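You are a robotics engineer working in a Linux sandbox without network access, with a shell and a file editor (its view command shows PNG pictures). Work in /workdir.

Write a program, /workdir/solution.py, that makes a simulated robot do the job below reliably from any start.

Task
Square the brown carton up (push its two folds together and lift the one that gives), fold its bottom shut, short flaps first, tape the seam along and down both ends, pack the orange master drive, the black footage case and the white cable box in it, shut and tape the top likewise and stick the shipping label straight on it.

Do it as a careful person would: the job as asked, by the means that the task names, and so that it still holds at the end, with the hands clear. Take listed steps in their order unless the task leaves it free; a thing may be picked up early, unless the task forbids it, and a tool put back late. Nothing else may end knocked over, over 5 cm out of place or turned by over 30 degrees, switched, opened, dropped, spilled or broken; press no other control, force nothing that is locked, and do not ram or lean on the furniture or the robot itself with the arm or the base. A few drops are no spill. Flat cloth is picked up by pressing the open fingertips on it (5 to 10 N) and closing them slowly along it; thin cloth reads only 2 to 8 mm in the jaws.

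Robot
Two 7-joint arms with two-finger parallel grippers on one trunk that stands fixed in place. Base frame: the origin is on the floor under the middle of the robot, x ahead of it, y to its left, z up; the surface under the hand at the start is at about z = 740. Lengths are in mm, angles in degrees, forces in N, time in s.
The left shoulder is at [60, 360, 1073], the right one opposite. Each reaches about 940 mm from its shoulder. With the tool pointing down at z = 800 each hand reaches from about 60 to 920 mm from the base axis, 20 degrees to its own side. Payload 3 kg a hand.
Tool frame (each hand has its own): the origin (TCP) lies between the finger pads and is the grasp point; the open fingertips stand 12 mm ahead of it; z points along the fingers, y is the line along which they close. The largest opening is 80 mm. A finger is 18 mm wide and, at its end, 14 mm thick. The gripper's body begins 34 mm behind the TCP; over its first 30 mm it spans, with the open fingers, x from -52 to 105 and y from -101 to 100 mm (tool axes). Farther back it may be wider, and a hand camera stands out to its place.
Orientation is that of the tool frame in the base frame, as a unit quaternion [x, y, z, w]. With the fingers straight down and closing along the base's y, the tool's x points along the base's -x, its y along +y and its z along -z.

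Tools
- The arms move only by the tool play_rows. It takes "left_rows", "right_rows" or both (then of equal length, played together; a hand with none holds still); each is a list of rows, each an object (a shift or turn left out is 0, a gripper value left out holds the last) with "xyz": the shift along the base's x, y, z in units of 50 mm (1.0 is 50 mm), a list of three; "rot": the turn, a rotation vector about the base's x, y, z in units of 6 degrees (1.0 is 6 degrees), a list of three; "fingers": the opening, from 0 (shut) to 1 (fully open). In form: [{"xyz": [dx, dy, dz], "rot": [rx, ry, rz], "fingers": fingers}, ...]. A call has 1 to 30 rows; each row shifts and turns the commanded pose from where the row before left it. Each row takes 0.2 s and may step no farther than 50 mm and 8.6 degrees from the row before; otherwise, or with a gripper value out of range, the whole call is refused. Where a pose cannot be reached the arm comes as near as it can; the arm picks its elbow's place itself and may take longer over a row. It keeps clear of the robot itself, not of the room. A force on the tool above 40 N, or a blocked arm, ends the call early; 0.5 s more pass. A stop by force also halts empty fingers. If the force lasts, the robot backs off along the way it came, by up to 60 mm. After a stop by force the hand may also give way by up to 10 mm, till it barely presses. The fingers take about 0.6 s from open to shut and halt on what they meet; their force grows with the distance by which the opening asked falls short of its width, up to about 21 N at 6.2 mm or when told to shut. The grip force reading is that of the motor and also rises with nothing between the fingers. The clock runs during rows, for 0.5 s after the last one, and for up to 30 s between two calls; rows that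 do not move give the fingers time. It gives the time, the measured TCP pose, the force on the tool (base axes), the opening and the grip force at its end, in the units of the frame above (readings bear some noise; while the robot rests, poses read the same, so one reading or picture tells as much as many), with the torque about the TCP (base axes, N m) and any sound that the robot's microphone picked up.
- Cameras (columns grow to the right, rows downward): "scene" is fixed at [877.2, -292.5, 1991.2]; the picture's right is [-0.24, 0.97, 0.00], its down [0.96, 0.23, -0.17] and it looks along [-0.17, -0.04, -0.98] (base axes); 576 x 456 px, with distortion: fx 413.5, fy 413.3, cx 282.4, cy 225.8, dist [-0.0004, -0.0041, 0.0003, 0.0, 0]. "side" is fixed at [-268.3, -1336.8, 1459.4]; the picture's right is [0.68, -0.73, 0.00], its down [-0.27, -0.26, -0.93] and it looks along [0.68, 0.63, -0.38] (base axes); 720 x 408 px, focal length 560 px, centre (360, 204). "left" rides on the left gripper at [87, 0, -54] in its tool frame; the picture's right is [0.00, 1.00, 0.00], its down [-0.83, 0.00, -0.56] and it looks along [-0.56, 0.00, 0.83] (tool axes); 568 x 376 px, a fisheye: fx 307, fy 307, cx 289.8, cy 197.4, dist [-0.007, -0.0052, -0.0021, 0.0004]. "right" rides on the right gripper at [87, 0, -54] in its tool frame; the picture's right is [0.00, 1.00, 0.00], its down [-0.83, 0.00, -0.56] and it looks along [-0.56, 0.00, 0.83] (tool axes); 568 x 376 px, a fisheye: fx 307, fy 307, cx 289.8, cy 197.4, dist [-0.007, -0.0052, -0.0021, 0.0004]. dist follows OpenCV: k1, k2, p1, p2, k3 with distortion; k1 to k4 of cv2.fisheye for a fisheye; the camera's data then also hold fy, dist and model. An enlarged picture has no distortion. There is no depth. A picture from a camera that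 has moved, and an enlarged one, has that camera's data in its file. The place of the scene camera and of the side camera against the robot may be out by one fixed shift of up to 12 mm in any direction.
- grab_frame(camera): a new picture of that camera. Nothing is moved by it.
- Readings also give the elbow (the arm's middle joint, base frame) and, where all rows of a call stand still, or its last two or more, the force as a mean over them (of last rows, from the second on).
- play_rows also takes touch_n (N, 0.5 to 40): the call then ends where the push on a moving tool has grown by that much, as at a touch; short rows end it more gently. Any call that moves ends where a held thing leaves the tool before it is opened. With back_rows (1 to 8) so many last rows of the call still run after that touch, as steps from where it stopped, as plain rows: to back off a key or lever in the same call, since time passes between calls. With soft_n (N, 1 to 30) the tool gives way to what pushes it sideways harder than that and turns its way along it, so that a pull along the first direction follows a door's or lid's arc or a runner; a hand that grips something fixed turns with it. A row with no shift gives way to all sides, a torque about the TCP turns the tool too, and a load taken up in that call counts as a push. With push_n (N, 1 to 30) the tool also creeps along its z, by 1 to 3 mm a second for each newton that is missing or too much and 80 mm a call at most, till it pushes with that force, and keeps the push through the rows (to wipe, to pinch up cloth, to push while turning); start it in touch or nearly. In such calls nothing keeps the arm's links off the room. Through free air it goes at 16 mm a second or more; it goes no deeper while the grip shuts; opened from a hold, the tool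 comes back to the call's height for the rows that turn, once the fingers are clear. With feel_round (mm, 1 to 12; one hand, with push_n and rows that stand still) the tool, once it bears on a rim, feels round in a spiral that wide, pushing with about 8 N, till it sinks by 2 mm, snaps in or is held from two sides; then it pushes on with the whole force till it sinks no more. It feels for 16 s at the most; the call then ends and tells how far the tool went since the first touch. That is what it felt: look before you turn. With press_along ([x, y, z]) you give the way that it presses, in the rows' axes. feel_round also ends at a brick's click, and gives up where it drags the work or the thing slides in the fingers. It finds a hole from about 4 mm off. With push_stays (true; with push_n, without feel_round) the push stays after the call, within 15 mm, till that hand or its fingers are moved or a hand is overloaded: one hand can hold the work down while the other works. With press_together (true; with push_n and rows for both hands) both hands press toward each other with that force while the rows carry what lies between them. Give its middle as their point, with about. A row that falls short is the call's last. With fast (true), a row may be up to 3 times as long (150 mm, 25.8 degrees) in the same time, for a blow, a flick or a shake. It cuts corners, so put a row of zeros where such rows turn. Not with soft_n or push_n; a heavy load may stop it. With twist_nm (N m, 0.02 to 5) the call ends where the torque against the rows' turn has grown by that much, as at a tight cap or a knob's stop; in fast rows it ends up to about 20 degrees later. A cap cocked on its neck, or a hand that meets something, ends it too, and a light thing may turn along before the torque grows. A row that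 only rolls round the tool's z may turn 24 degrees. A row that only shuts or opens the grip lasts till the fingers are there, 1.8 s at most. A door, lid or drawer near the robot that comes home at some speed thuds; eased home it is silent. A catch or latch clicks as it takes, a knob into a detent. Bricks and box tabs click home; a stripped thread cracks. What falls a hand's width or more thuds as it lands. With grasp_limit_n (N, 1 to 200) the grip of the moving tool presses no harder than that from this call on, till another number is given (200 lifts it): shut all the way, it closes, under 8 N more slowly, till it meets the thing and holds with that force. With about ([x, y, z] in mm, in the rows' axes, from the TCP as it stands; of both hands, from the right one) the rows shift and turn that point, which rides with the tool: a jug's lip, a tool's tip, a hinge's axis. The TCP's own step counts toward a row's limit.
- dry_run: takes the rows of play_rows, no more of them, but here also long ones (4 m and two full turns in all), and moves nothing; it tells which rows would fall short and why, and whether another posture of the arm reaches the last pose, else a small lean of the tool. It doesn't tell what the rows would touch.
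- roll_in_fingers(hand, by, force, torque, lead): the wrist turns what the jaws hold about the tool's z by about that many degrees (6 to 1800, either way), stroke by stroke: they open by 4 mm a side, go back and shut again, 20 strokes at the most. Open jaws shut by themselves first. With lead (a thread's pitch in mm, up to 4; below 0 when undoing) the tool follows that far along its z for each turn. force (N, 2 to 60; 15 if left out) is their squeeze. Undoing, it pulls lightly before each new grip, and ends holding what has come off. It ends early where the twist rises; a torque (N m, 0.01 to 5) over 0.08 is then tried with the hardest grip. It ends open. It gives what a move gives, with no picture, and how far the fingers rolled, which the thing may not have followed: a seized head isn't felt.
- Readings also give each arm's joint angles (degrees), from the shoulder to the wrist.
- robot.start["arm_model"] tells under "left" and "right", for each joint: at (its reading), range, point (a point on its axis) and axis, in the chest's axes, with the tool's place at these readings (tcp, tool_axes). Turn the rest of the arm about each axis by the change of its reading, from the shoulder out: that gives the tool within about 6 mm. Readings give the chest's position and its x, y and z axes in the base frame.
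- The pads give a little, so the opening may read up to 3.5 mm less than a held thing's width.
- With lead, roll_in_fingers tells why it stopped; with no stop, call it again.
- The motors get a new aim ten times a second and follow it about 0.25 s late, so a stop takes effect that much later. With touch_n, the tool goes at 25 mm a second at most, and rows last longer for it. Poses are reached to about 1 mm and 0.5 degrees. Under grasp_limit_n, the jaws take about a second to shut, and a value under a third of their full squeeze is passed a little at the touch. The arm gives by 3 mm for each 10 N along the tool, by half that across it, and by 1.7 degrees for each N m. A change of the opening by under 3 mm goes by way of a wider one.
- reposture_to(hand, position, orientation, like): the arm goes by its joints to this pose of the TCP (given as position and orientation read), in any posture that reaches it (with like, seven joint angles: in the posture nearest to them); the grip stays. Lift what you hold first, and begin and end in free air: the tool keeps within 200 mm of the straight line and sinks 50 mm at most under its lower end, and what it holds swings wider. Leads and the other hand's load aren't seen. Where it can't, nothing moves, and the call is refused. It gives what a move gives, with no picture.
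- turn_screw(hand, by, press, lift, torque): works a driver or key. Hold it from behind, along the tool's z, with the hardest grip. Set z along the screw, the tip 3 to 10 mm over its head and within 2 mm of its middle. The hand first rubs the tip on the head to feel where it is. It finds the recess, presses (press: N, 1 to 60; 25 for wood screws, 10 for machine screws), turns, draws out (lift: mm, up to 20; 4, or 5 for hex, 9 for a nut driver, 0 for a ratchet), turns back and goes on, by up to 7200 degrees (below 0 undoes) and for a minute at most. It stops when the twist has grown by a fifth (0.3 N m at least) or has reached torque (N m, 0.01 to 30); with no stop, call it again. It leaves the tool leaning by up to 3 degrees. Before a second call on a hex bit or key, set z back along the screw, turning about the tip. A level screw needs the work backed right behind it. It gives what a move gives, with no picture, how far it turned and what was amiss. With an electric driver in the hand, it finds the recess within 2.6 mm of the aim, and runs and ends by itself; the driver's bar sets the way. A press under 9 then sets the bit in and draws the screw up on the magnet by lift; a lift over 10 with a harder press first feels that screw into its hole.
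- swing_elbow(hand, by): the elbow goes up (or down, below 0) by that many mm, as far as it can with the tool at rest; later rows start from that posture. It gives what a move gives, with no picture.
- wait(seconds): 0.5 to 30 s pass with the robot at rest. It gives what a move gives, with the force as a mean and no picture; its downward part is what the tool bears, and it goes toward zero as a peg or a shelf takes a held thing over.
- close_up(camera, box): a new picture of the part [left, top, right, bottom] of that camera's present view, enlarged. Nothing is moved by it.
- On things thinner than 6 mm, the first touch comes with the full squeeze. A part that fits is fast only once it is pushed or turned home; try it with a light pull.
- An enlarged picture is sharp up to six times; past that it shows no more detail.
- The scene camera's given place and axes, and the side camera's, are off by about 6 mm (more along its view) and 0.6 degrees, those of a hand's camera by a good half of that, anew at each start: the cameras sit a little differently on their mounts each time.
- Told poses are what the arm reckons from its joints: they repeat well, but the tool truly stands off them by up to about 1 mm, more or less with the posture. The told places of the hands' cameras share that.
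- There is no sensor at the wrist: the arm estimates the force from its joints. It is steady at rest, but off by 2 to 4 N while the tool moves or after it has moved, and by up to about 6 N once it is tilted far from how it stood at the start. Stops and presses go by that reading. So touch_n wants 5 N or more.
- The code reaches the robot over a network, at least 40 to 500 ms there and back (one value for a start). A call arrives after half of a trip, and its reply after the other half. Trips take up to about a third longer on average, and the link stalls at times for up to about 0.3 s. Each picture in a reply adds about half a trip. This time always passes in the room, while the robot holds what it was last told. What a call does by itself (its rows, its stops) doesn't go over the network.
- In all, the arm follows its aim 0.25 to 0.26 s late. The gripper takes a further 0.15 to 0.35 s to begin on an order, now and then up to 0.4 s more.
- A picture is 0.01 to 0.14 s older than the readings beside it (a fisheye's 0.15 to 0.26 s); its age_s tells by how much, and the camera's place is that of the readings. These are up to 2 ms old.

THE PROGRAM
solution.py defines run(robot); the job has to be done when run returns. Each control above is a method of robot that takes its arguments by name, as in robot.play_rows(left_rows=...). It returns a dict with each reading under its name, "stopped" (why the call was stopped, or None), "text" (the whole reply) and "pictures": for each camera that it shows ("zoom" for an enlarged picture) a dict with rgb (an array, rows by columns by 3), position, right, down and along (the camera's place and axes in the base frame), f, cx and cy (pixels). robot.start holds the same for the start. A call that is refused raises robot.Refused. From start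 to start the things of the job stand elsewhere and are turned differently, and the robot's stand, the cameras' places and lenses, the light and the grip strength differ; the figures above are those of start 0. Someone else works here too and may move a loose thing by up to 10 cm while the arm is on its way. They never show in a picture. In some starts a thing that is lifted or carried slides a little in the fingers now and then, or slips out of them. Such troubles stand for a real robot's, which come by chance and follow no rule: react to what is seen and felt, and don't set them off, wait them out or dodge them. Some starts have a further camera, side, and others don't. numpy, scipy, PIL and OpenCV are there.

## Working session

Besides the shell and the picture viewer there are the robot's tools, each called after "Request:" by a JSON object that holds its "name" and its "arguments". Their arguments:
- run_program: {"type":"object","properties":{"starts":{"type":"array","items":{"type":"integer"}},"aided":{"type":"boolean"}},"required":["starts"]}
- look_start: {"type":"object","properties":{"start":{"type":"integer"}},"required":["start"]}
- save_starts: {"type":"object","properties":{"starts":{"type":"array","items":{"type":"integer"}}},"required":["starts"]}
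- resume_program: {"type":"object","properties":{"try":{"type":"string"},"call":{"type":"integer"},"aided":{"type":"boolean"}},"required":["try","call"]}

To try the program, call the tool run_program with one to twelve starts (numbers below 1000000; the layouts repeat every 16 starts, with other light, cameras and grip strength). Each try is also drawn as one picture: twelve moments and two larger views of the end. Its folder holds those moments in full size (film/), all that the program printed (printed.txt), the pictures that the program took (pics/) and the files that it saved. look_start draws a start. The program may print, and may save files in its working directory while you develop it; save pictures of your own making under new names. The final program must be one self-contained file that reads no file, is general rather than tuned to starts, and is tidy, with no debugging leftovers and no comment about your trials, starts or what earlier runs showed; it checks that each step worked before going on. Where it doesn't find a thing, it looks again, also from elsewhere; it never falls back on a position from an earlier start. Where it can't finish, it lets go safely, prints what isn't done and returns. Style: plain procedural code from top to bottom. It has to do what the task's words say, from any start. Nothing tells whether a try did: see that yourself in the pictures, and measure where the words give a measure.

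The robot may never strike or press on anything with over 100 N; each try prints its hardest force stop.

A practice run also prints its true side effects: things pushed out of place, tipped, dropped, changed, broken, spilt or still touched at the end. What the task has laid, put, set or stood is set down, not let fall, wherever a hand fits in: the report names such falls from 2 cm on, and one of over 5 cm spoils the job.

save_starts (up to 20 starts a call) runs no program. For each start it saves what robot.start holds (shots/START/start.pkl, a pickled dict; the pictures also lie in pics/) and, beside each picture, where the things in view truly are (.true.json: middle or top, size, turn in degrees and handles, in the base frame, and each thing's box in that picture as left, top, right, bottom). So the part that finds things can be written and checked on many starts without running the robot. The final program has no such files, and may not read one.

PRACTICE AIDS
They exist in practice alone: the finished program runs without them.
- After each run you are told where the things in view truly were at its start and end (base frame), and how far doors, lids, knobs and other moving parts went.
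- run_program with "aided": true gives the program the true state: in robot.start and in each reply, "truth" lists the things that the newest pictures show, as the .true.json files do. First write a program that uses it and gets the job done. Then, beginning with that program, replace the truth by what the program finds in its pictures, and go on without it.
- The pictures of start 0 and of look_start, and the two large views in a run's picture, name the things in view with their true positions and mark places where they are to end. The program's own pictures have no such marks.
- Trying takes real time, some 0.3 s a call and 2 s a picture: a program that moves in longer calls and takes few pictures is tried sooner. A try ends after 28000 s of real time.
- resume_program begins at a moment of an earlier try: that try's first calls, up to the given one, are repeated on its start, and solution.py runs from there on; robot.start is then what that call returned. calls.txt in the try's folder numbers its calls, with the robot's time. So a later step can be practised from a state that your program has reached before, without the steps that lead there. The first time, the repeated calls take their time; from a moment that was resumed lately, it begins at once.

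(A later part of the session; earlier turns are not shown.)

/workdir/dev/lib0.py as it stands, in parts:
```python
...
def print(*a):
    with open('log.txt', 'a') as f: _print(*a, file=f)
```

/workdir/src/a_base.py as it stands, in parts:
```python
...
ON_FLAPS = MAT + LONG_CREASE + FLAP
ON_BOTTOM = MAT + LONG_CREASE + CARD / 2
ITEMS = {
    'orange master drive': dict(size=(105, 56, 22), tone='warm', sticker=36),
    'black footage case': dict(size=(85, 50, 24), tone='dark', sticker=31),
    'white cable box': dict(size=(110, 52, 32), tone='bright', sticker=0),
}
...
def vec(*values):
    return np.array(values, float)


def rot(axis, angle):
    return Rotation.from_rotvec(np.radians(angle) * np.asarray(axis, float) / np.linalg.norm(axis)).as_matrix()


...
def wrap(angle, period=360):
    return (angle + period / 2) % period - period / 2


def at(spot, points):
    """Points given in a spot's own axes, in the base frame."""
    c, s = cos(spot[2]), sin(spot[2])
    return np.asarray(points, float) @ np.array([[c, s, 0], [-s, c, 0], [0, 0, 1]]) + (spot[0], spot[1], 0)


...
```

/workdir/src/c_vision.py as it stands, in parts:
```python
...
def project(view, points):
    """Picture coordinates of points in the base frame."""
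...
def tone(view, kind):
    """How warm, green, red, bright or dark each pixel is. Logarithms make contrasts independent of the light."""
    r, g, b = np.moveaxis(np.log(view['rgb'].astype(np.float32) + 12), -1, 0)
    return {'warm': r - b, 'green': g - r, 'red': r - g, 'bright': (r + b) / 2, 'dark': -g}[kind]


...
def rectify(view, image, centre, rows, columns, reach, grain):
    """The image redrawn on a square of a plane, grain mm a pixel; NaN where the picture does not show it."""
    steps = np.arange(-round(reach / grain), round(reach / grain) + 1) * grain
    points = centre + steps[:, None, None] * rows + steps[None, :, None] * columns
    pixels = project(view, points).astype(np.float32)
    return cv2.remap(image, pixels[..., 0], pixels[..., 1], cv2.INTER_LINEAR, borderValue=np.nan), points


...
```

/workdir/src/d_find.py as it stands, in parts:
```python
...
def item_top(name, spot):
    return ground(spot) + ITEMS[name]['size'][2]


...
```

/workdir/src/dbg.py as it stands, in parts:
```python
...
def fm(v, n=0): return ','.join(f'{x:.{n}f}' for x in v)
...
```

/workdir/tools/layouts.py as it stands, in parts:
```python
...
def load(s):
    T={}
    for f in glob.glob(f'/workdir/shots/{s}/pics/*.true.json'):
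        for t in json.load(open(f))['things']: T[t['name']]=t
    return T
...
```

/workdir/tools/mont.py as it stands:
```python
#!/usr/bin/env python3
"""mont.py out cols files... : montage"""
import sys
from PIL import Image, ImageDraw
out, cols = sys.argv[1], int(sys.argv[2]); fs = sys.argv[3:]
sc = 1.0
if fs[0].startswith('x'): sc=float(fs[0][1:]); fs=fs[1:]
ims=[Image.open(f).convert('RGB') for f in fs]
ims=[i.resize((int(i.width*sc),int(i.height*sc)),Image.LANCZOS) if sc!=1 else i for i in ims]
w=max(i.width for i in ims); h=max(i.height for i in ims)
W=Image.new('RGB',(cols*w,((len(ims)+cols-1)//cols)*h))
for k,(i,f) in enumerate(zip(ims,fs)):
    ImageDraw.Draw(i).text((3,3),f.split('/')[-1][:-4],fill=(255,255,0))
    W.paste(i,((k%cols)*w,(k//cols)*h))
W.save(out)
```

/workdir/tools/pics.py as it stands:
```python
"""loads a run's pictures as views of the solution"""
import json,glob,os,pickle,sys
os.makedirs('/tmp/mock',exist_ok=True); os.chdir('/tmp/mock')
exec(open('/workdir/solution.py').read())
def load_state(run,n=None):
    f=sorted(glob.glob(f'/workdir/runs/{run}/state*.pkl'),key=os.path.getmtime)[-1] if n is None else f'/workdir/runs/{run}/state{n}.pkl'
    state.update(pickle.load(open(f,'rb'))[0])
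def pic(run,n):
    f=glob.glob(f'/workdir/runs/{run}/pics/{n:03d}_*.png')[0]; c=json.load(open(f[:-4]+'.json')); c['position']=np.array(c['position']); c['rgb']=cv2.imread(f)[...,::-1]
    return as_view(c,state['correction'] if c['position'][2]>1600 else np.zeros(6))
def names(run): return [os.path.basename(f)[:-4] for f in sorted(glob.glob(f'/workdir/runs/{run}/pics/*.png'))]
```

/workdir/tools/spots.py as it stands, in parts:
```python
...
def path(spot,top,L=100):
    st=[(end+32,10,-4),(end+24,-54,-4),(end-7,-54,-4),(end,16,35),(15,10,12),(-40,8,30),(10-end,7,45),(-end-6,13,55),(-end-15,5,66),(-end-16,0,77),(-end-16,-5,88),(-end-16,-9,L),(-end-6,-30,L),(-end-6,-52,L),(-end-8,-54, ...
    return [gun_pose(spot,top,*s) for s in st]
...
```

View /workdir/runs/040_start25/film.png

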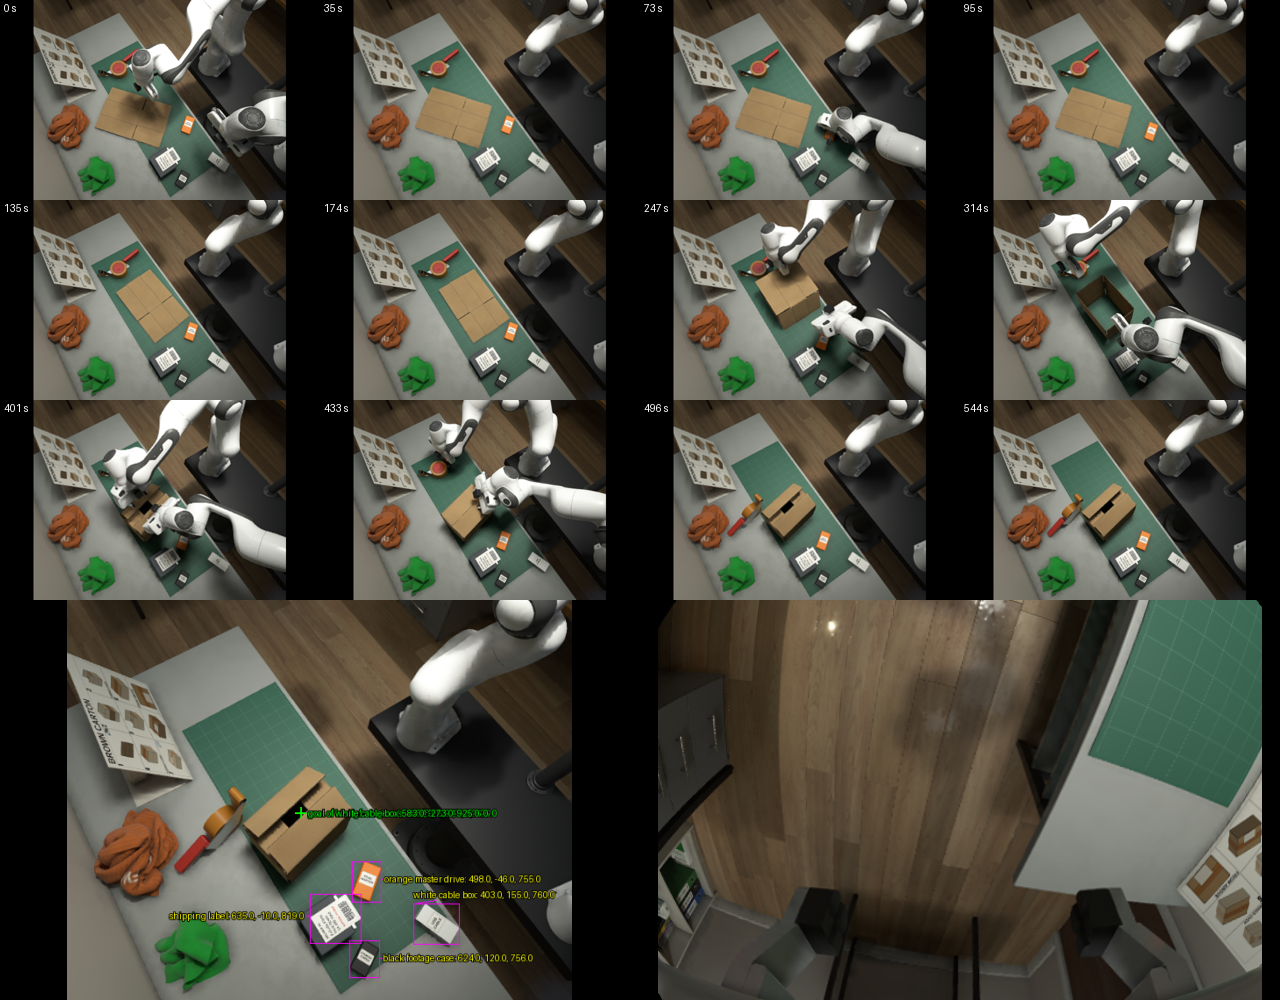

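```bash
cd /workdir && ls runs/040_start25/pics | tail -22 | grep png; ls runs/040_start25/film; python3 - <<'EOF'
import json,glob
fs=sorted(glob.glob('/workdir/runs/040_start25/pics/*.true.json'))[-8:]
print(fs)
for f in fs:
    for t in json.load(open(f))['things']:
        if 'gun' in t['name']: print(f[-20:],t)
EOF
sed -n '/^== 5/,$p' runs/040_start26/log.txt | cut -c1-200 | head -8; grep "carton .* c0...,0" runs/040_start{17,18,20,22,23,26}/log.txt | cut -c15-95 | awk '{print $1,$3,$4}' | column -c 200
```

```text
233_side.png
242_scene.png
243_zoom.png
245_right.png
247_right.png
248_side.png
256_scene.png
257_zoom.png
259_right.png
261_right.png
262_side.png
00_0s.png
01_35s.png
02_73s.png
03_95s.png
04_135s.png
05_174s.png
06_247s.png
07_314s.png
08_401s.png
09_433s.png
10_496s.png
11_544s.png
[]
== 5 turn the carton over [call 183] t=390.1 real=553
[187] carton 590.2,-268.3,15.3,1.1 c0.25,0.26 yaw 16.0 
[188] carton 590.0,-268.4,15.5,0.9 c0.26 yaw 16.0 
== 6 pack the orange master drive [call 188] t=402.1 real=568
[189] carton 590.0,-268.4,15.5,0.9 c0.26 yaw 16.0 
   orang 649,309,12 c1.04 err 1.5,0.4,-1
   black 523,106,-23 c0.37 err 1.1,0.7,-0
   white 450,306,66 c0.71 err 1.9,0.7,-0bash: column: command not found
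```

```bash
cd /workdir && python3 - <<'EOF'
import cv2,numpy as np
r='runs/040_start25/pics/'
a=cv2.imread(r+'256_scene.png'); b=cv2.imread(r+'262_side.png'); c=cv2.imread(r+'261_right.png'); d=cv2.imread(r+'257_zoom.png')
ims=[cv2.resize(i,(640,480)) for i in (a,b,c,d)]
cv2.imwrite('pics/m.png',np.vstack([np.hstack(ims[:2]),np.hstack(ims[2:])]))
EOF
for s in 17 18 20 22 23 26; do echo -n "$s: "; grep -E "^==|carton .* c0...,0" runs/040_start$s/log.txt | awk '{if($1=="==") printf "|%s ", $2; else printf "%s ", $4}'; echo; done
```

```text
17: |0 |1 |2 |3 c0.30,0.24 c0.23,0.30 c0.23,0.30 c0.30,0.24 c0.25,0.17 |4 c0.26,0.27 c0.25,0.24 |5 c0.25,0.23 |6 
18: |0 |1 |2 |3 c0.31,0.25 c0.31,0.25 c0.27,0.16 |4 c0.27,0.27 c0.28,0.25 |5 c0.28,0.26 |6 |7 |8 
20: |0 |1 |2 |3 c0.29,0.21 c0.28,0.24 c0.25,0.16 |4 c0.25,0.25 c0.22,0.22 c0.23,0.22 c0.22,0.22 c0.22,0.22 c0.23,0.23 c0.23,0.23 c0.23,0.24 
22: |0 |1 |2 |3 c0.32,0.25 c0.32,0.26 c0.28,0.17 |4 c0.29,0.29 c0.32,0.27 |5 c0.31,0.29 |6 |7 |8 |9 c0.28,0.22 c0.31,0.24 c0.30,0.24 c0.29,0.16 |10 c0.29,0.28 c0.31,0.26 |11 
23: |0 |1 |2 |3 c0.30,0.23 c0.23,0.30 c0.30,0.21 c0.26,0.16 |4 c0.26,0.27 c0.28,0.26 |5 c0.28,0.26 |6 
26: |0 |1 |2 |3 c0.32,0.24 c0.31,0.24 c0.26,0.16 |4 c0.26,0.27 c0.25,0.23 |5 c0.25,0.26 |6 
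```

View /workdir/pics/m.png

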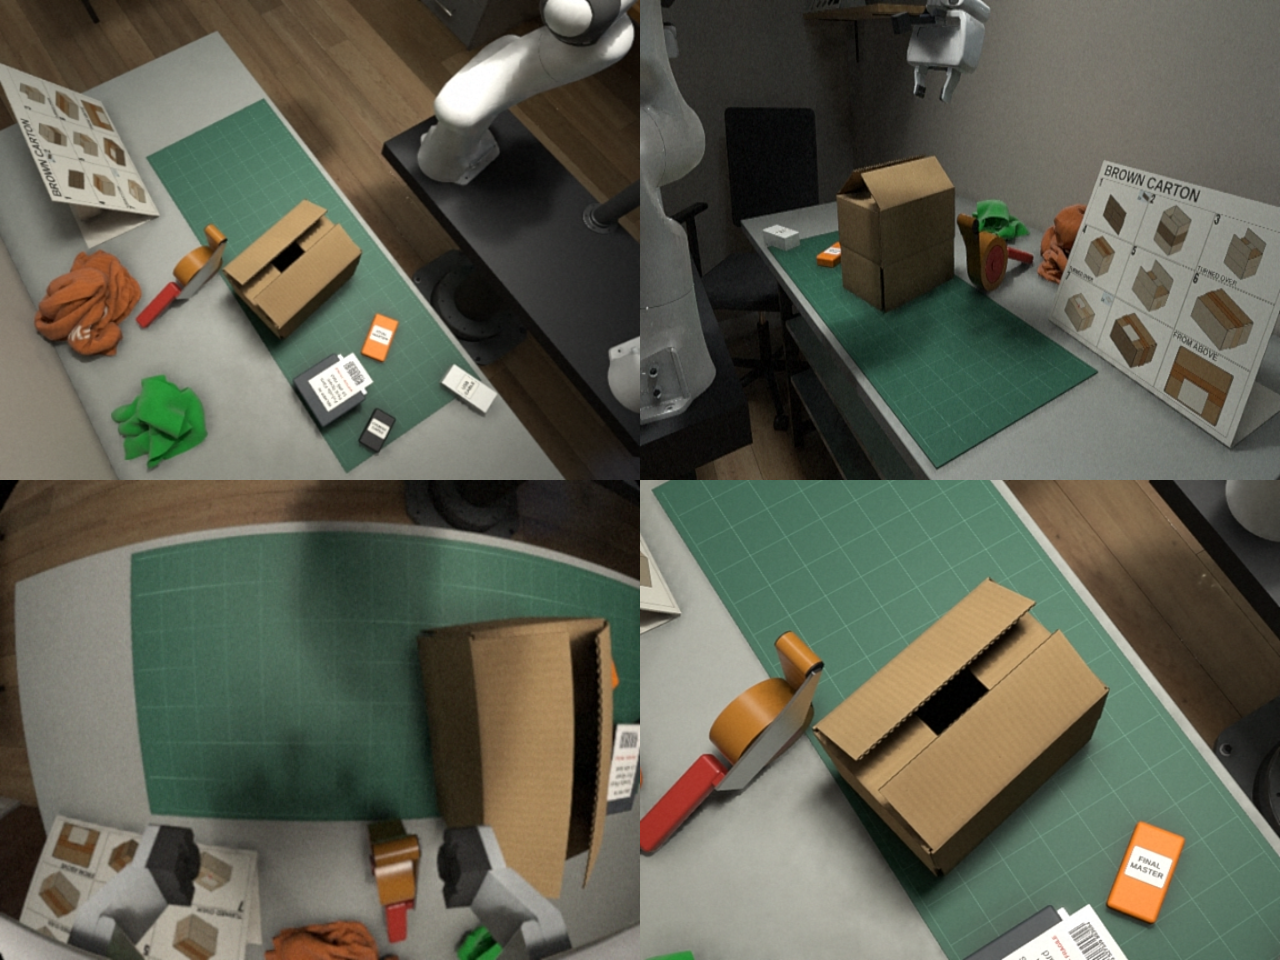

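```bash
cd /workdir && cat > tools/pairs.py <<'EOF'
import sys,re; sys.path.insert(0,'/workdir/tools')
from pics import *
def pairs(run):
    """(name, spot, scene zoom, left picture) for each look of the hand at an item on the table"""
    load_state(run); N=names(run); lefts=[int(n[:3]) for n in N if n.endswith('left') and int(n[:3])>0]; zooms=[int(n[:3]) for n in N if n.endswith('zoom')]
    spots={}; out=[]; k=0
    for l in open(f'/workdir/runs/{run}/log.txt'):
        m=re.match(r'   (orang|black|white) (\S+) c',l)
        if m: spots[next(n for n in ITEMS if n.startswith(m[1]))]=vec(*map(float,m[2].split(',')))
        if 'hand sees' in l:
            v=pic(run,lefts[k]); tcp=v['position']+v['axes']@(0,42,93)
            name=min(spots,key=lambda n:np.linalg.norm(spots[n][:2]-tcp[:2])); s=spots[name]
            for z in [z for z in zooms if z<lefts[k]][::-1]:
                zv=pic(run,z)
                if np.linalg.norm(project(zv,at(s,760*Z))-vec(*zv['rgb'].shape[1::-1])/2)<70: break
            out.append((name,s,item_top(name,s),zv,v))
        if 'hand sees' in l or ('released' in l and '@' in l) or '   inside' in l: k+=1
    return out
if __name__=='__main__':
    P=[(s,)+p for s in (17,18,22,23,25,26) for p in pairs(f'040_start{s}')]
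    pickle.dump(P,open('/tmp/pairs.pkl','wb')); tiles=[]
    def flat(v,s,top):
        ax=rot(Z,s[2]); return np.nan_to_num(np.dstack([rectify(v,v['rgb'][...,c].astype(np.float32),at(s,top*Z),ax[:,0],ax[:,1],70,1)[0] for c in (2,1,0)])).astype(np.uint8)
    for i,(st,name,s,top,zv,v) in enumerate(P):
        if i in (1,5,6,7,8,9,10,17,18,23,24,25,28,32,33,34): tiles.append(np.hstack([flat(zv,s,top),flat(v,s,top)]))
    print(len(P)); cv2.imwrite('/workdir/pics/m.png',np.vstack([np.hstack(tiles[i:i+4]) for i in range(0,16,4)]))
EOF
python3 tools/pairs.py
```

```text
36
```

View /workdir/pics/m.png

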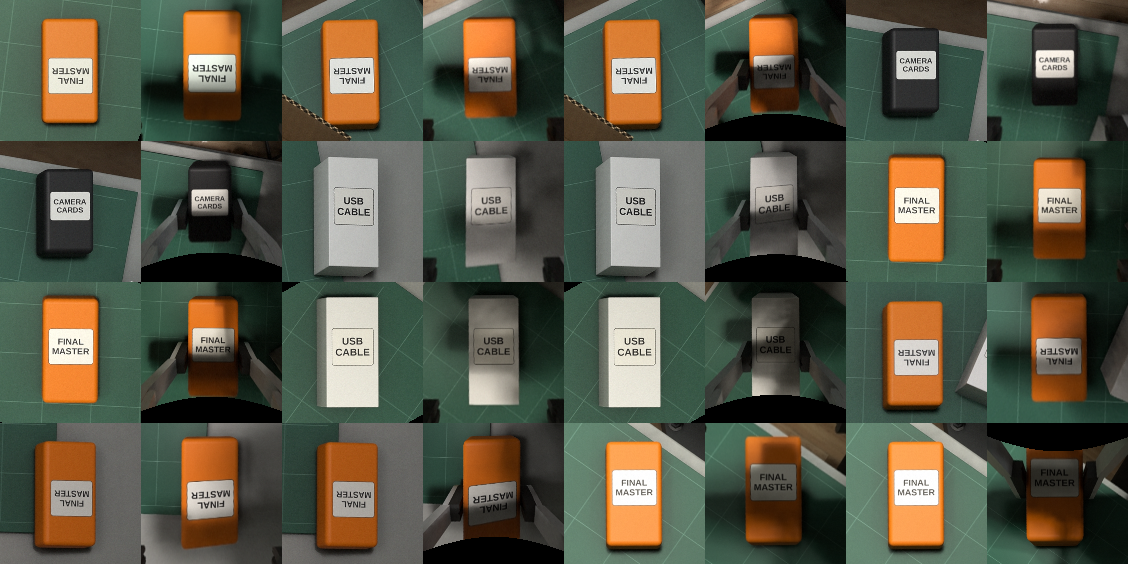

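```bash
cd /workdir && cat > /tmp/t2.py <<'EOF'
import sys; sys.path.insert(0,'/workdir/tools')
from pics import *
P=pickle.load(open('/tmp/pairs.pkl','rb'))
def flat(view,spot,h,reach,grain=1):
    image, axes = cv2.GaussianBlur(tone(view, 'bright'), (0, 0), 1), rot(Z, spot[2])
    return np.nan_to_num(rectify(view, image, at(spot, h * Z), axes[:, 0], axes[:, 1], reach, grain)[0], nan=image.mean())
def dog(f,a,b,n):
    d=cv2.GaussianBlur(f,(0,0),a)-cv2.GaussianBlur(f,(0,0),b)
    return d/np.sqrt(cv2.GaussianBlur(d*d,(0,0),n)+.01**2) if n else d
for a,b,n,half in ((1.2,4,0,24),(1,2.5,0,24),(1,2.5,5,24),(1.2,3,5,24),(1.2,3,5,20),(1.2,3,0,20),(1.2,3,5,32)):
    pos=[];neg=[]
    for st,name,s,top,zv,v in P:
        pat=dog(flat(zv,s,top,half+8),a,b,n)[8:-8,8:-8]; f=dog(flat(v,s,top,half+60),a,b,n); ps=[];ns=[]
        for k in (.92,.96,1,1.04,1.08):
            m=cv2.matchTemplate(cv2.resize(f,None,fx=k,fy=k),pat,cv2.TM_CCOEFF_NORMED); c=len(m)//2
            ps.append(m[c-10:c+11,c-10:c+11].max()); i,j=np.unravel_index(m[c-10:c+11,c-10:c+11].argmax(),(21,21)); i+=c-10; j+=c-10
            m[i-12:i+13,j-12:j+13]=0; ns.append(m.max())
        pos.append(max(ps)); neg.append(max(ns))
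    print(a,b,n,half,'pos',fm(np.sort(pos)[[0,1,2,4,18]],2),'neg',fm(np.sort(neg)[[18,-5,-3,-2,-1]],2))
EOF
python3 /tmp/t2.py; cat > /tmp/t3.py <<'EOF'
import sys,re; sys.path.insert(0,'/workdir/tools')
from pics import *
tiles=[]
for s in (17,18,20,22,23,26):
    run=f'040_start{s}'; step=0; got={}
    for l in open(f'/workdir/runs/{run}/log.txt'):
        if l.startswith('=='): step=int(l.split()[1]); k=0
        m=re.match(r'\[(\d+)\] carton (\S+)',l)
        if m: got[step,k]=int(m[1]); k+=1
    tiles.append(np.vstack([cv2.resize(cv2.imread(f'/workdir/runs/{run}/fit{got.get(key,got[4,1]):03d}.jpg'),(260,206),interpolation=cv2.INTER_AREA) for key in ((4,0),(4,1),(5,1))]))
cv2.imwrite('/workdir/pics/m.png',np.hstack(tiles))
EOF
python3 /tmp/t3.py
```

```text
1.2 4 0 24 pos 0.56,0.57,0.57,0.58,0.89 neg 0.47,0.53,0.56,0.57,0.59
1 2.5 0 24 pos 0.46,0.59,0.59,0.59,0.86 neg 0.41,0.46,0.47,0.51,0.54
1 2.5 5 24 pos 0.43,0.61,0.61,0.63,0.85 neg 0.44,0.51,0.51,0.51,0.54
1.2 3 5 24 pos 0.50,0.62,0.63,0.64,0.85 neg 0.48,0.54,0.55,0.55,0.59
1.2 3 5 20 pos 0.62,0.63,0.63,0.65,0.93 neg 0.53,0.59,0.60,0.60,0.61
1.2 3 0 20 pos 0.60,0.67,0.69,0.71,0.93 neg 0.49,0.54,0.55,0.55,0.55
1.2 3 5 32 pos 0.43,0.53,0.59,0.60,0.73 neg 0.52,0.62,0.65,0.65,0.67
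```

View /workdir/pics/m.png

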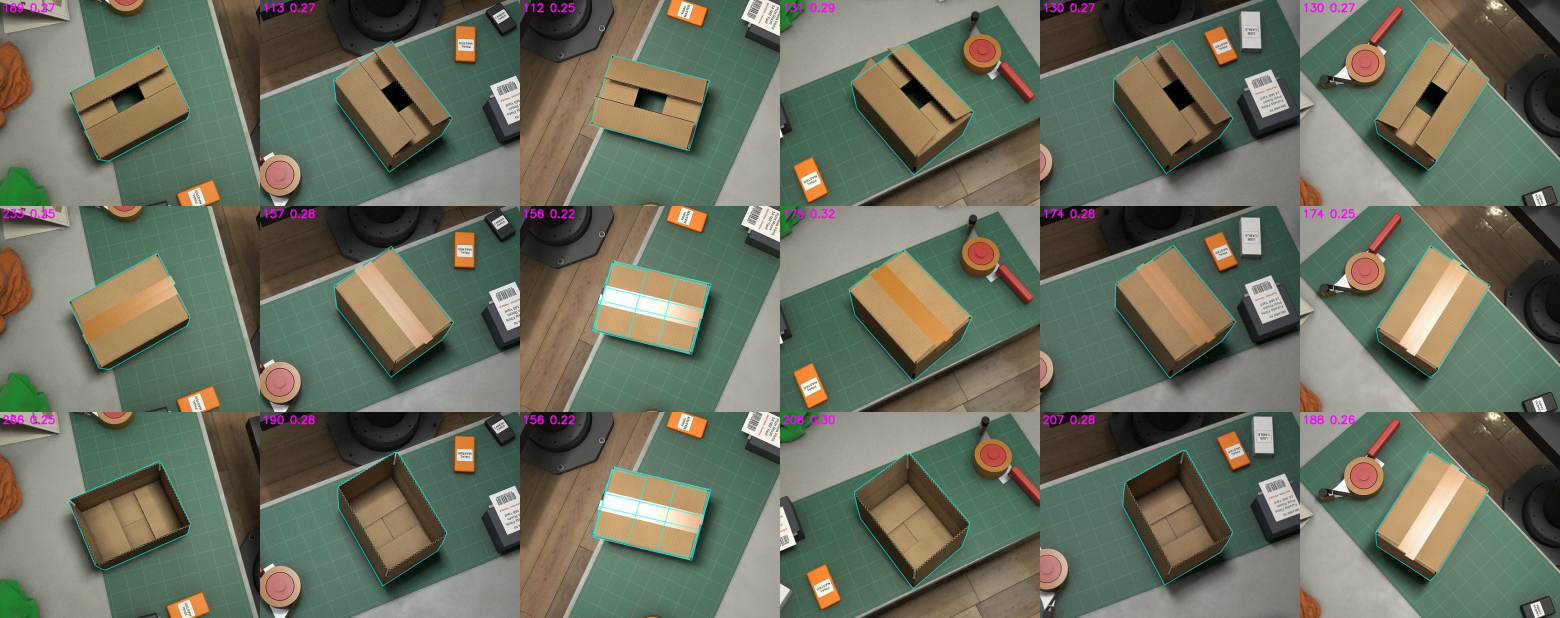

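```bash
cd /workdir && sed -n '/^== 1/,/^== 2/p' runs/040_start19/log.txt | grep -v "^   [obw][rlh]" | cut -c1-260; echo; sed -n '/^== 10/,$p' runs/040_start22/log.txt | sed 's/ bb9.*rip/ rip/; s/ b[bt][0-9].*//' | cut -c1-200; python3 - <<'EOF'
import pickle
for n in range(2,7):
    s=pickle.load(open(f'/workdir/runs/040_start23/state{n}.pkl','rb'))[0]; print(n,s['label'])
EOF
grep -E "^==|spot|drag|white|flat" runs/040_start23/log.txt | cut -c1-150 | head -22; python3 tools/mont.py pics/m.png 6 x0.42 runs/040_start{17,18,22,23,26}/tape*.jpg
```

```text
== 1 square the carton up [call 20] t=38.3 real=29
flat [ 576.9 -174.3  -11.1]
[33] dragged |l 587,-100,769 d-0,0,2 F-1,-0,4 o20 |r 453,-268,771 d1,-1,2 F4,-1,4 o20  
flat [ 526.5 -183.4  -82.9]
[50] dragged |l 526,-77,768 d0,-1,2 F-1,-0,4 o20 |r 514,-291,771 d1,0,2 F5,1,5 o20  
flat [ 521.7 -184.6  -88.8]
[66] touched 1.0,-0.5 |l 492,38,757 F0,-1,1 |r 501,-389,762 F1,-1,1 o20  
[67] pushed |l 493,30,757 d0,7,-1 F-1,18,2 |r 501,-381,764 d1,-7,0 F2,-17,0 o22  
[69] 55 |l 493,32,762 d1,2,-1 F-1,5,-1 |r 500,-312,899 d1,-3,2 F2,-7,4 o21  
[72] 88 |l 492,-70,811 d-2,0,1 F1,0,-2 |r 500,-317,933 d-0,-3,6 F-1,-4,21 o19  
   [73] STOP stopped in row 5 (right hand): the force on the tool passed its limit at 40 N (the readings are from after the stop); th
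RETRY [73] Unfinished('stopped in row 5 (right hand): the force on the tool passed its limit at 40 N (the readings are from after the stop); the commanded pose is now the measured one') require:111 < move:166 < go:172 < shift:176 < open_carton:784 < square_up:
[73] then |l 494,-56,812 F0,-0,-2 q-18,56,51,129,-24,-4,-52 |r 500,-317,934 d1,-3,6 F-0,-1,4 o20 q-31,-4,30,145,40,47,-33  
flat [ 521.7 -266.5  -90. ]
   [91] bared 42
RETRY [91] Unfinished('the carton was moved meanwhile') require:111 < check_unmoved:468 < drag_flat_carton:738 < square_up:809 < succeeds:1344
[91] then |l 521,-158,808 F-0,0,2 o20 q15,50,35,98,-32,34,-26 |r 520,-374,808 F0,-1,1 o20 q-22,18,18,143,18,22,-112 rw14 
flat [ 522.2 -233.7  -88.4]
[113] dragged |l 521,-76,769 d0,0,2 F-1,1,5 o20 |r 520,-291,771 d2,-0,2 F4,-2,7 o20  
flat [ 520.8 -181.4  -90. ]
[129] touched 1.1,-0.4 |l 496,41,758 F-0,1,1 |r 494,-386,762 F2,-0,2 o20  
[130] pushed |l 497,34,758 d1,7,-1 F-1,16,2 |r 497,-377,764 d1,-6,1 F0,-17,1 o22  
[132] 55 |l 496,35,762 d0,2,-0 F0,5,-0 |r 496,-308,899 d1,-2,2 F1,-5,5 o21 rw57 
[135] 88 |l 496,-69,811 F-1,1,-1 |r 497,-316,933 d1,-2,6 F-1,-3,17 o19 rw104 
[140] 130 |l 456,6,1011 F1,-0,-1 |r 496,-196,887 F1,-1,2 o20 rw133 
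[148] carton 524.2,-196.8,-90.0,0.4 c0.22 yaw -90.0 
== 2 stand the carton bottom up [call 148] t=362.0 real=395

== 10 tape the top [call 356] t=757.9 real=1160
[357] carton 591.1,-272.2,14.5,-2.6 c0.29,0.28 yaw -165.0 or:-2,-11,758/-0 bl:-2,-11,781/1 wh:-1,-11,809/1 
[363] held |l 520,-288,864 d0,-1,8 F0,-2,11 o75 q52,50,4,81,-42,29,67
[369] grasp |r 635,-592,768 F-1,-1,-0 o22
   [373] extra {'heard': 'rip, snap, rip'}
[373] pressed 7 |l 520,-288,863 d0,-1,7 F0,-2,13 o76 q52,50,4,81,-42,30,67 |r 751,-236,970 e1.5 F4,-0,-7 o23 q-23,62,26,65,57,98,61 rip2
[377] mid |l 520,-288,863 d-0,-1,7 F-0,-2,10 o76 |r 607,-273,1034 d0,1,3 e1.4 F0,-2,8 o24 rip6
[379] side reach 168.3 |l 572,-200,864 d0,-0,7 F-3,3,12 o76 q13,53,39,92,-32,24,-15 |r 606,-272,1034 d0,1,3 e1.3 F1,-1,11 o24 q-39,32,30,106,60,99,33 rip6
[382] near |l 573,-200,864 d0,-1,7 F-2,1,14 o76 q13,53,39,92,-32,24,-15 |r 286,-356,844 F-1,-2,-6 o22 q-62,32,22,148,32,86,-89 rip13
[383] down 8  |r 290,-354,843 d5,3,-0 F-5,-4,-5 o22 rip13
[384] down 8 rip, rip |r 292,-353,803 d7,3,1 F-6,-4,-6 o22 rip15
   [385] extra {'heard': 'snap, rip'}
   [387] extra {'heard': 'snap'}
rips 16 snaps 3
[399] carton 592.0,-271.2,15.1,-2.4 c0.31,0.26 yaw -165.0 or:-2,-11,758/-0 bl:-2,-11,781/1 wh:-1,-11,809/-0 
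   tape end -1 warm 0.58,-0.58 bright -0.23,0.23
   tape end 1 warm 0.54,-0.53 bright -0.32,0.23
== 11 stick the label on [call 408] t=883.2 real=1485
[412] carton 592.1,-271.1,15.1,-2.4 c0.30 yaw -165.0 or:-2,-11,758/-0 bl:-2,-11,781/1 wh:-1,-11,809/-0 
[417] under |l 684,89,825 F1,-2,1 o24 q11,39,12,106,-115,21,35
[419] grasp |l 687,89,843 F1,-4,1
   label {'centre': [735.0, 89.0, 833.0], 'yaw': -91.0, 'tilt': 0, 'foot_top_z': [819.0, 847.0]} in carton [232.  310.2 833. ] -16.1
[422] peeled |l 572,91,932 F3,-4,0 q14,12,17,134,-127,35,55
in hand [52.2  0.5  0.1 13.6] 0.33446569854989855
   label {'centre': [612.0, 91.0, 898.0], 'yaw': -91.0, 'tilt': 43, 'foot_top_z': [862.0, 935.0]} in carton [113.8 344.3 898. ] -16.1
[432] laid |l 542,-241,875 F2,-1,1 q36,55,32,76,-76,66,21
   label {'centre': [588.0, -228.0, 864.0], 'yaw': -75.0, 'tilt': 0, 'foot_top_z': [849.0, 878.0]} in carton [  7.3  42.6 864. ] -0.1
[435] tacked |l 542,-241,875 F3,-4,2 |r 629,-240,865 d-1,0,3 F-6,-0,9
   label {'centre': [588.0, -228.0, 863.0], 'yaw': -75.0, 'tilt': 0, 'foot_top_z': [849.0, 878.0]} in carton [  7.3  42.6 863. ] -0.1
[438] released |l 522,-245,894 F1,-2,-1 o9 |r 630,-240,865 d-0,0,3 F-2,-0,8
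   label {'centre': [582.0, -229.0, 850.0], 'yaw': -75.0, 'tilt': 0, 'foot_top_z': [849.0, 851.0]} in carton [  1.2  43.2 850. ] -0.1
[452] carton 592.9,-271.0,14.9,-2.4 c0.30 yaw -165.0 or:-2,-11,758/0 bl:-2,-11,781/0 wh:-2,-11,809/0 
label match 0.97 0
   label {'centre': [584.0, -229.0, 849.0], 'yaw': -75.0, 'tilt': 0, 'foot_top_z': [849.0, 849.0]} in carton [  2.2  42.8 849. ] 0.1
2 [ 6.35701705e+02 -1.04724814e+01  5.36284933e-02]
3 [ 6.35701705e+02 -1.04724814e+01  5.36284933e-02]
4 [ 6.35701705e+02 -1.04724814e+01  5.36284933e-02]
5 [ 6.35701705e+02 -1.04724814e+01  5.36284933e-02]
6 [ 6.35701705e+02 -1.04724814e+01  5.36284933e-02]
== 0 look round [call 0] t=0.0 real=0
== 1 square the carton up [call 20] t=32.0 real=25
   white 442,42,-22 c0.99 err 0.8,-0.4,-0
flat [ 531.2 -321.2  -90.4]
== 2 stand the carton bottom up [call 51] t=113.5 real=112
== 3 fold the bottom shut [call 67] t=149.4 real=141
== 4 tape the bottom [call 129] t=280.5 real=291
== 5 turn the carton over [call 183] t=403.3 real=536
== 6 pack the orange master drive [call 207] t=468.2 real=613
   white 441,54,-22 c1.00 err 2.1,-0.5,0
spot orange master drive [449.9 -36.8   1.9] [426.4 -45.3   1.9] 1 4
drag orange master drive [449.9 -36.8   1.9] [426.4 -45.3   1.9] 0 0
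[216] dragged |l 428,-45,778 d1,0,2 F-1,1,4 bb90 fb90 lb96 rb92 rw88 
   white 441,54,-22 c1.00 err 2.1,-0.5,0
spot orange master drive [427.2 -44.9   1.8] [691.4 176.9   1.8] 14 15
   white 441,54,-22 c0.99 err 2.1,-0.5,0
   white 441,54,-22 c1.00 err 2.1,-0.5,0
   white 441,55,-22 c1.00 err 2.1,-0.5,0
   white 441,55,-22 c1.00 err 2.1,-0.5,0
   white 441,55,-22 c0.99 err 2.1,-0.5,0
```

View /workdir/pics/m.png

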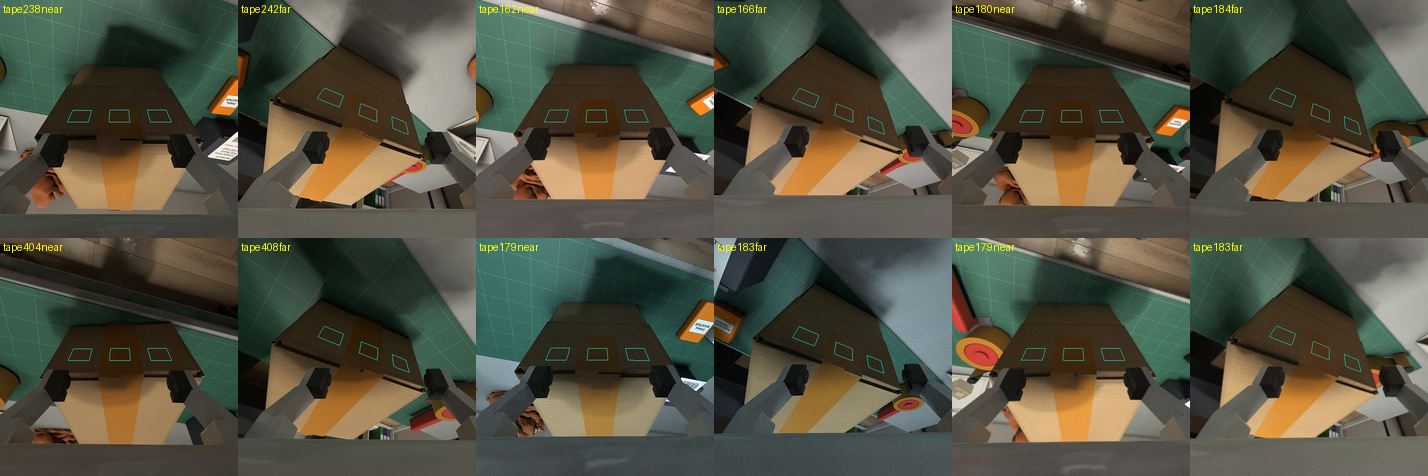

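```bash
cd /workdir && grep -h "\] 88 " runs/034_start*/log.txt runs/040_start*/log.txt | cut -c1-120; grep -n "stages = \|hands(88" src_034/e_carton.py; cat > tools/ends.py <<'EOF'
"""straightened views of the taped ends: ends.py run_start... (ticks each 10 mm below the top)"""
import sys,re; sys.path.insert(0,'/workdir/tools')
from pics import *
tiles=[]
for run in sys.argv[1:]:
    run=os.path.basename(run.rstrip('/')); load_state(run); jobs=[]
    zs=[v for v in (pic(run,int(n[:3])) for a,n in zip(names(run),names(run)[1:]) if n.endswith('zoom') and a.endswith('right')) if v['position'][2]<1100]
    for l in open(f'/workdir/runs/{run}/log.txt'):
        if l.startswith('=='): top=(ON_FLAPS if int(l.split()[1])<6 else ON_BOTTOM)+52.8
        m=re.match(r'\[(\d+)\] carton (\S+)',l)
        if m: s=vec(*map(float,m[2].split(',')))[:3]; s[2]=wrap(s[2],180)
        if 'tape end' in l: jobs.append((s,top,int(l.split()[2])))
    for (s,top,end),v in zip(jobs,zs):
        w=rectify(v,tone(v,'warm'),at(s,(end*123.6,0,top-40)),-Z,rot(Z,s[2])@Y,60,1)[0]
        im=cv2.cvtColor(np.clip((np.nan_to_num(w)-np.nanmedian(w))*220+90,0,255).astype(np.uint8),cv2.COLOR_GRAY2BGR)
        for k in range(8): cv2.line(im,(0,20+10*k),(14 if k%5==0 else 6,20+10*k),(0,0,255))
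        cv2.line(im,(60,112),(60,120),(0,0,255)); cv2.putText(im,f"{run[9:]}{'B' if top>900 else 'T'}{'n' if end<0 else 'f'}",(66,116),0,.4,(0,255,255)); tiles.append(im)
tiles+=[tiles[0]*0]*(-len(tiles)%12)
cv2.imwrite('/workdir/pics/m.png',np.vstack([np.hstack(tiles[i:i+12]) for i in range(0,len(tiles),12)]))
EOF
python3 tools/ends.py runs/040_start{17,18,22,23,26}
```

```text
[39] 88 |l 598,-96,779 F1,2,-3 |r 597,-345,932 d1,-1,6 F-3,-1,15 o20 rw96 
[93] 88 |l 445,-163,779 F-1,2,-1 |r 451,-416,932 d1,-2,6 F-2,-2,15 o20  
[57] 88 |l 540,-51,786 d0,-1,8 e2.6 F-3,-0,13 |r 537,-302,932 d-1,-3,6 F-2,-2,15 o19 rw97 
[38] 88 |l 629,-116,786 d-0,-2,7 e2.1 F0,-2,12 |r 632,-365,933 d1,-2,6 F0,-1,13 o20 rw98 
[39] 88 |l 508,-111,779 F-3,2,-2 |r 506,-362,933 d0,-2,6 F-1,-2,15 o20 rw96 
[100] 88 |l 495,-214,779 F0,5,-3 |r 498,-465,932 d1,-2,6 F-3,-3,14 o20 rw96 
[37] 88 |l 597,-103,810 F-1,3,-2 |r 602,-350,933 d3,-2,6 F-0,-2,15 o19 rw104 
[73] 88 |l 445,-171,811 F-2,3,1 |r 449,-419,933 d1,-3,6 F-5,-3,17 o19  
[37] 88 |l 557,-169,810 F0,2,-1 |r 555,-416,933 d0,-2,6 F-2,-3,14 o19  
[72] 88 |l 492,-70,811 d-2,0,1 F1,0,-2 |r 500,-317,933 d-0,-3,6 F-1,-4,21 o19  
[135] 88 |l 496,-69,811 F-1,1,-1 |r 497,-316,933 d1,-2,6 F-1,-3,17 o19 rw104 
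[36] 88 |l 631,-122,811 F2,3,0 |r 631,-368,933 d1,-2,6 F-2,-4,12 o19  
[55] 88 |l 588,-120,811 F-1,1,-1 |r 585,-368,934 d1,-3,6 F-2,-3,16 o19  
[38] 88 |l 508,-221,810 F2,-1,-0 |r 506,-468,933 d0,-3,6 F-2,-2,17 o19 rw104 
[54] 88 |l 547,-70,811 F-1,3,-0 |r 549,-317,933 d2,-2,6 F-2,-1,14 o19 rw104 
[97] 88 |l 496,-220,811 F-1,-3,1 |r 500,-467,933 d2,-3,6 F-2,-4,18 o19  
[54] 88 |l 539,-55,811 F-2,4,-3 |r 538,-301,933 d-0,-2,6 F-5,-2,16 o19 rw104 
106:    stages = ((56, 3, 12), (62, 6, 25), (72, 10, 36), (82, 12, 44), (88, 12, 46))
108:    move(hands(88, 0.5, slide, 12, 46, 2), hands(88, 0.5, slide, 8, 42, 2), hands(88, 0.5, slide, 8, 42, 2), step=4)
```

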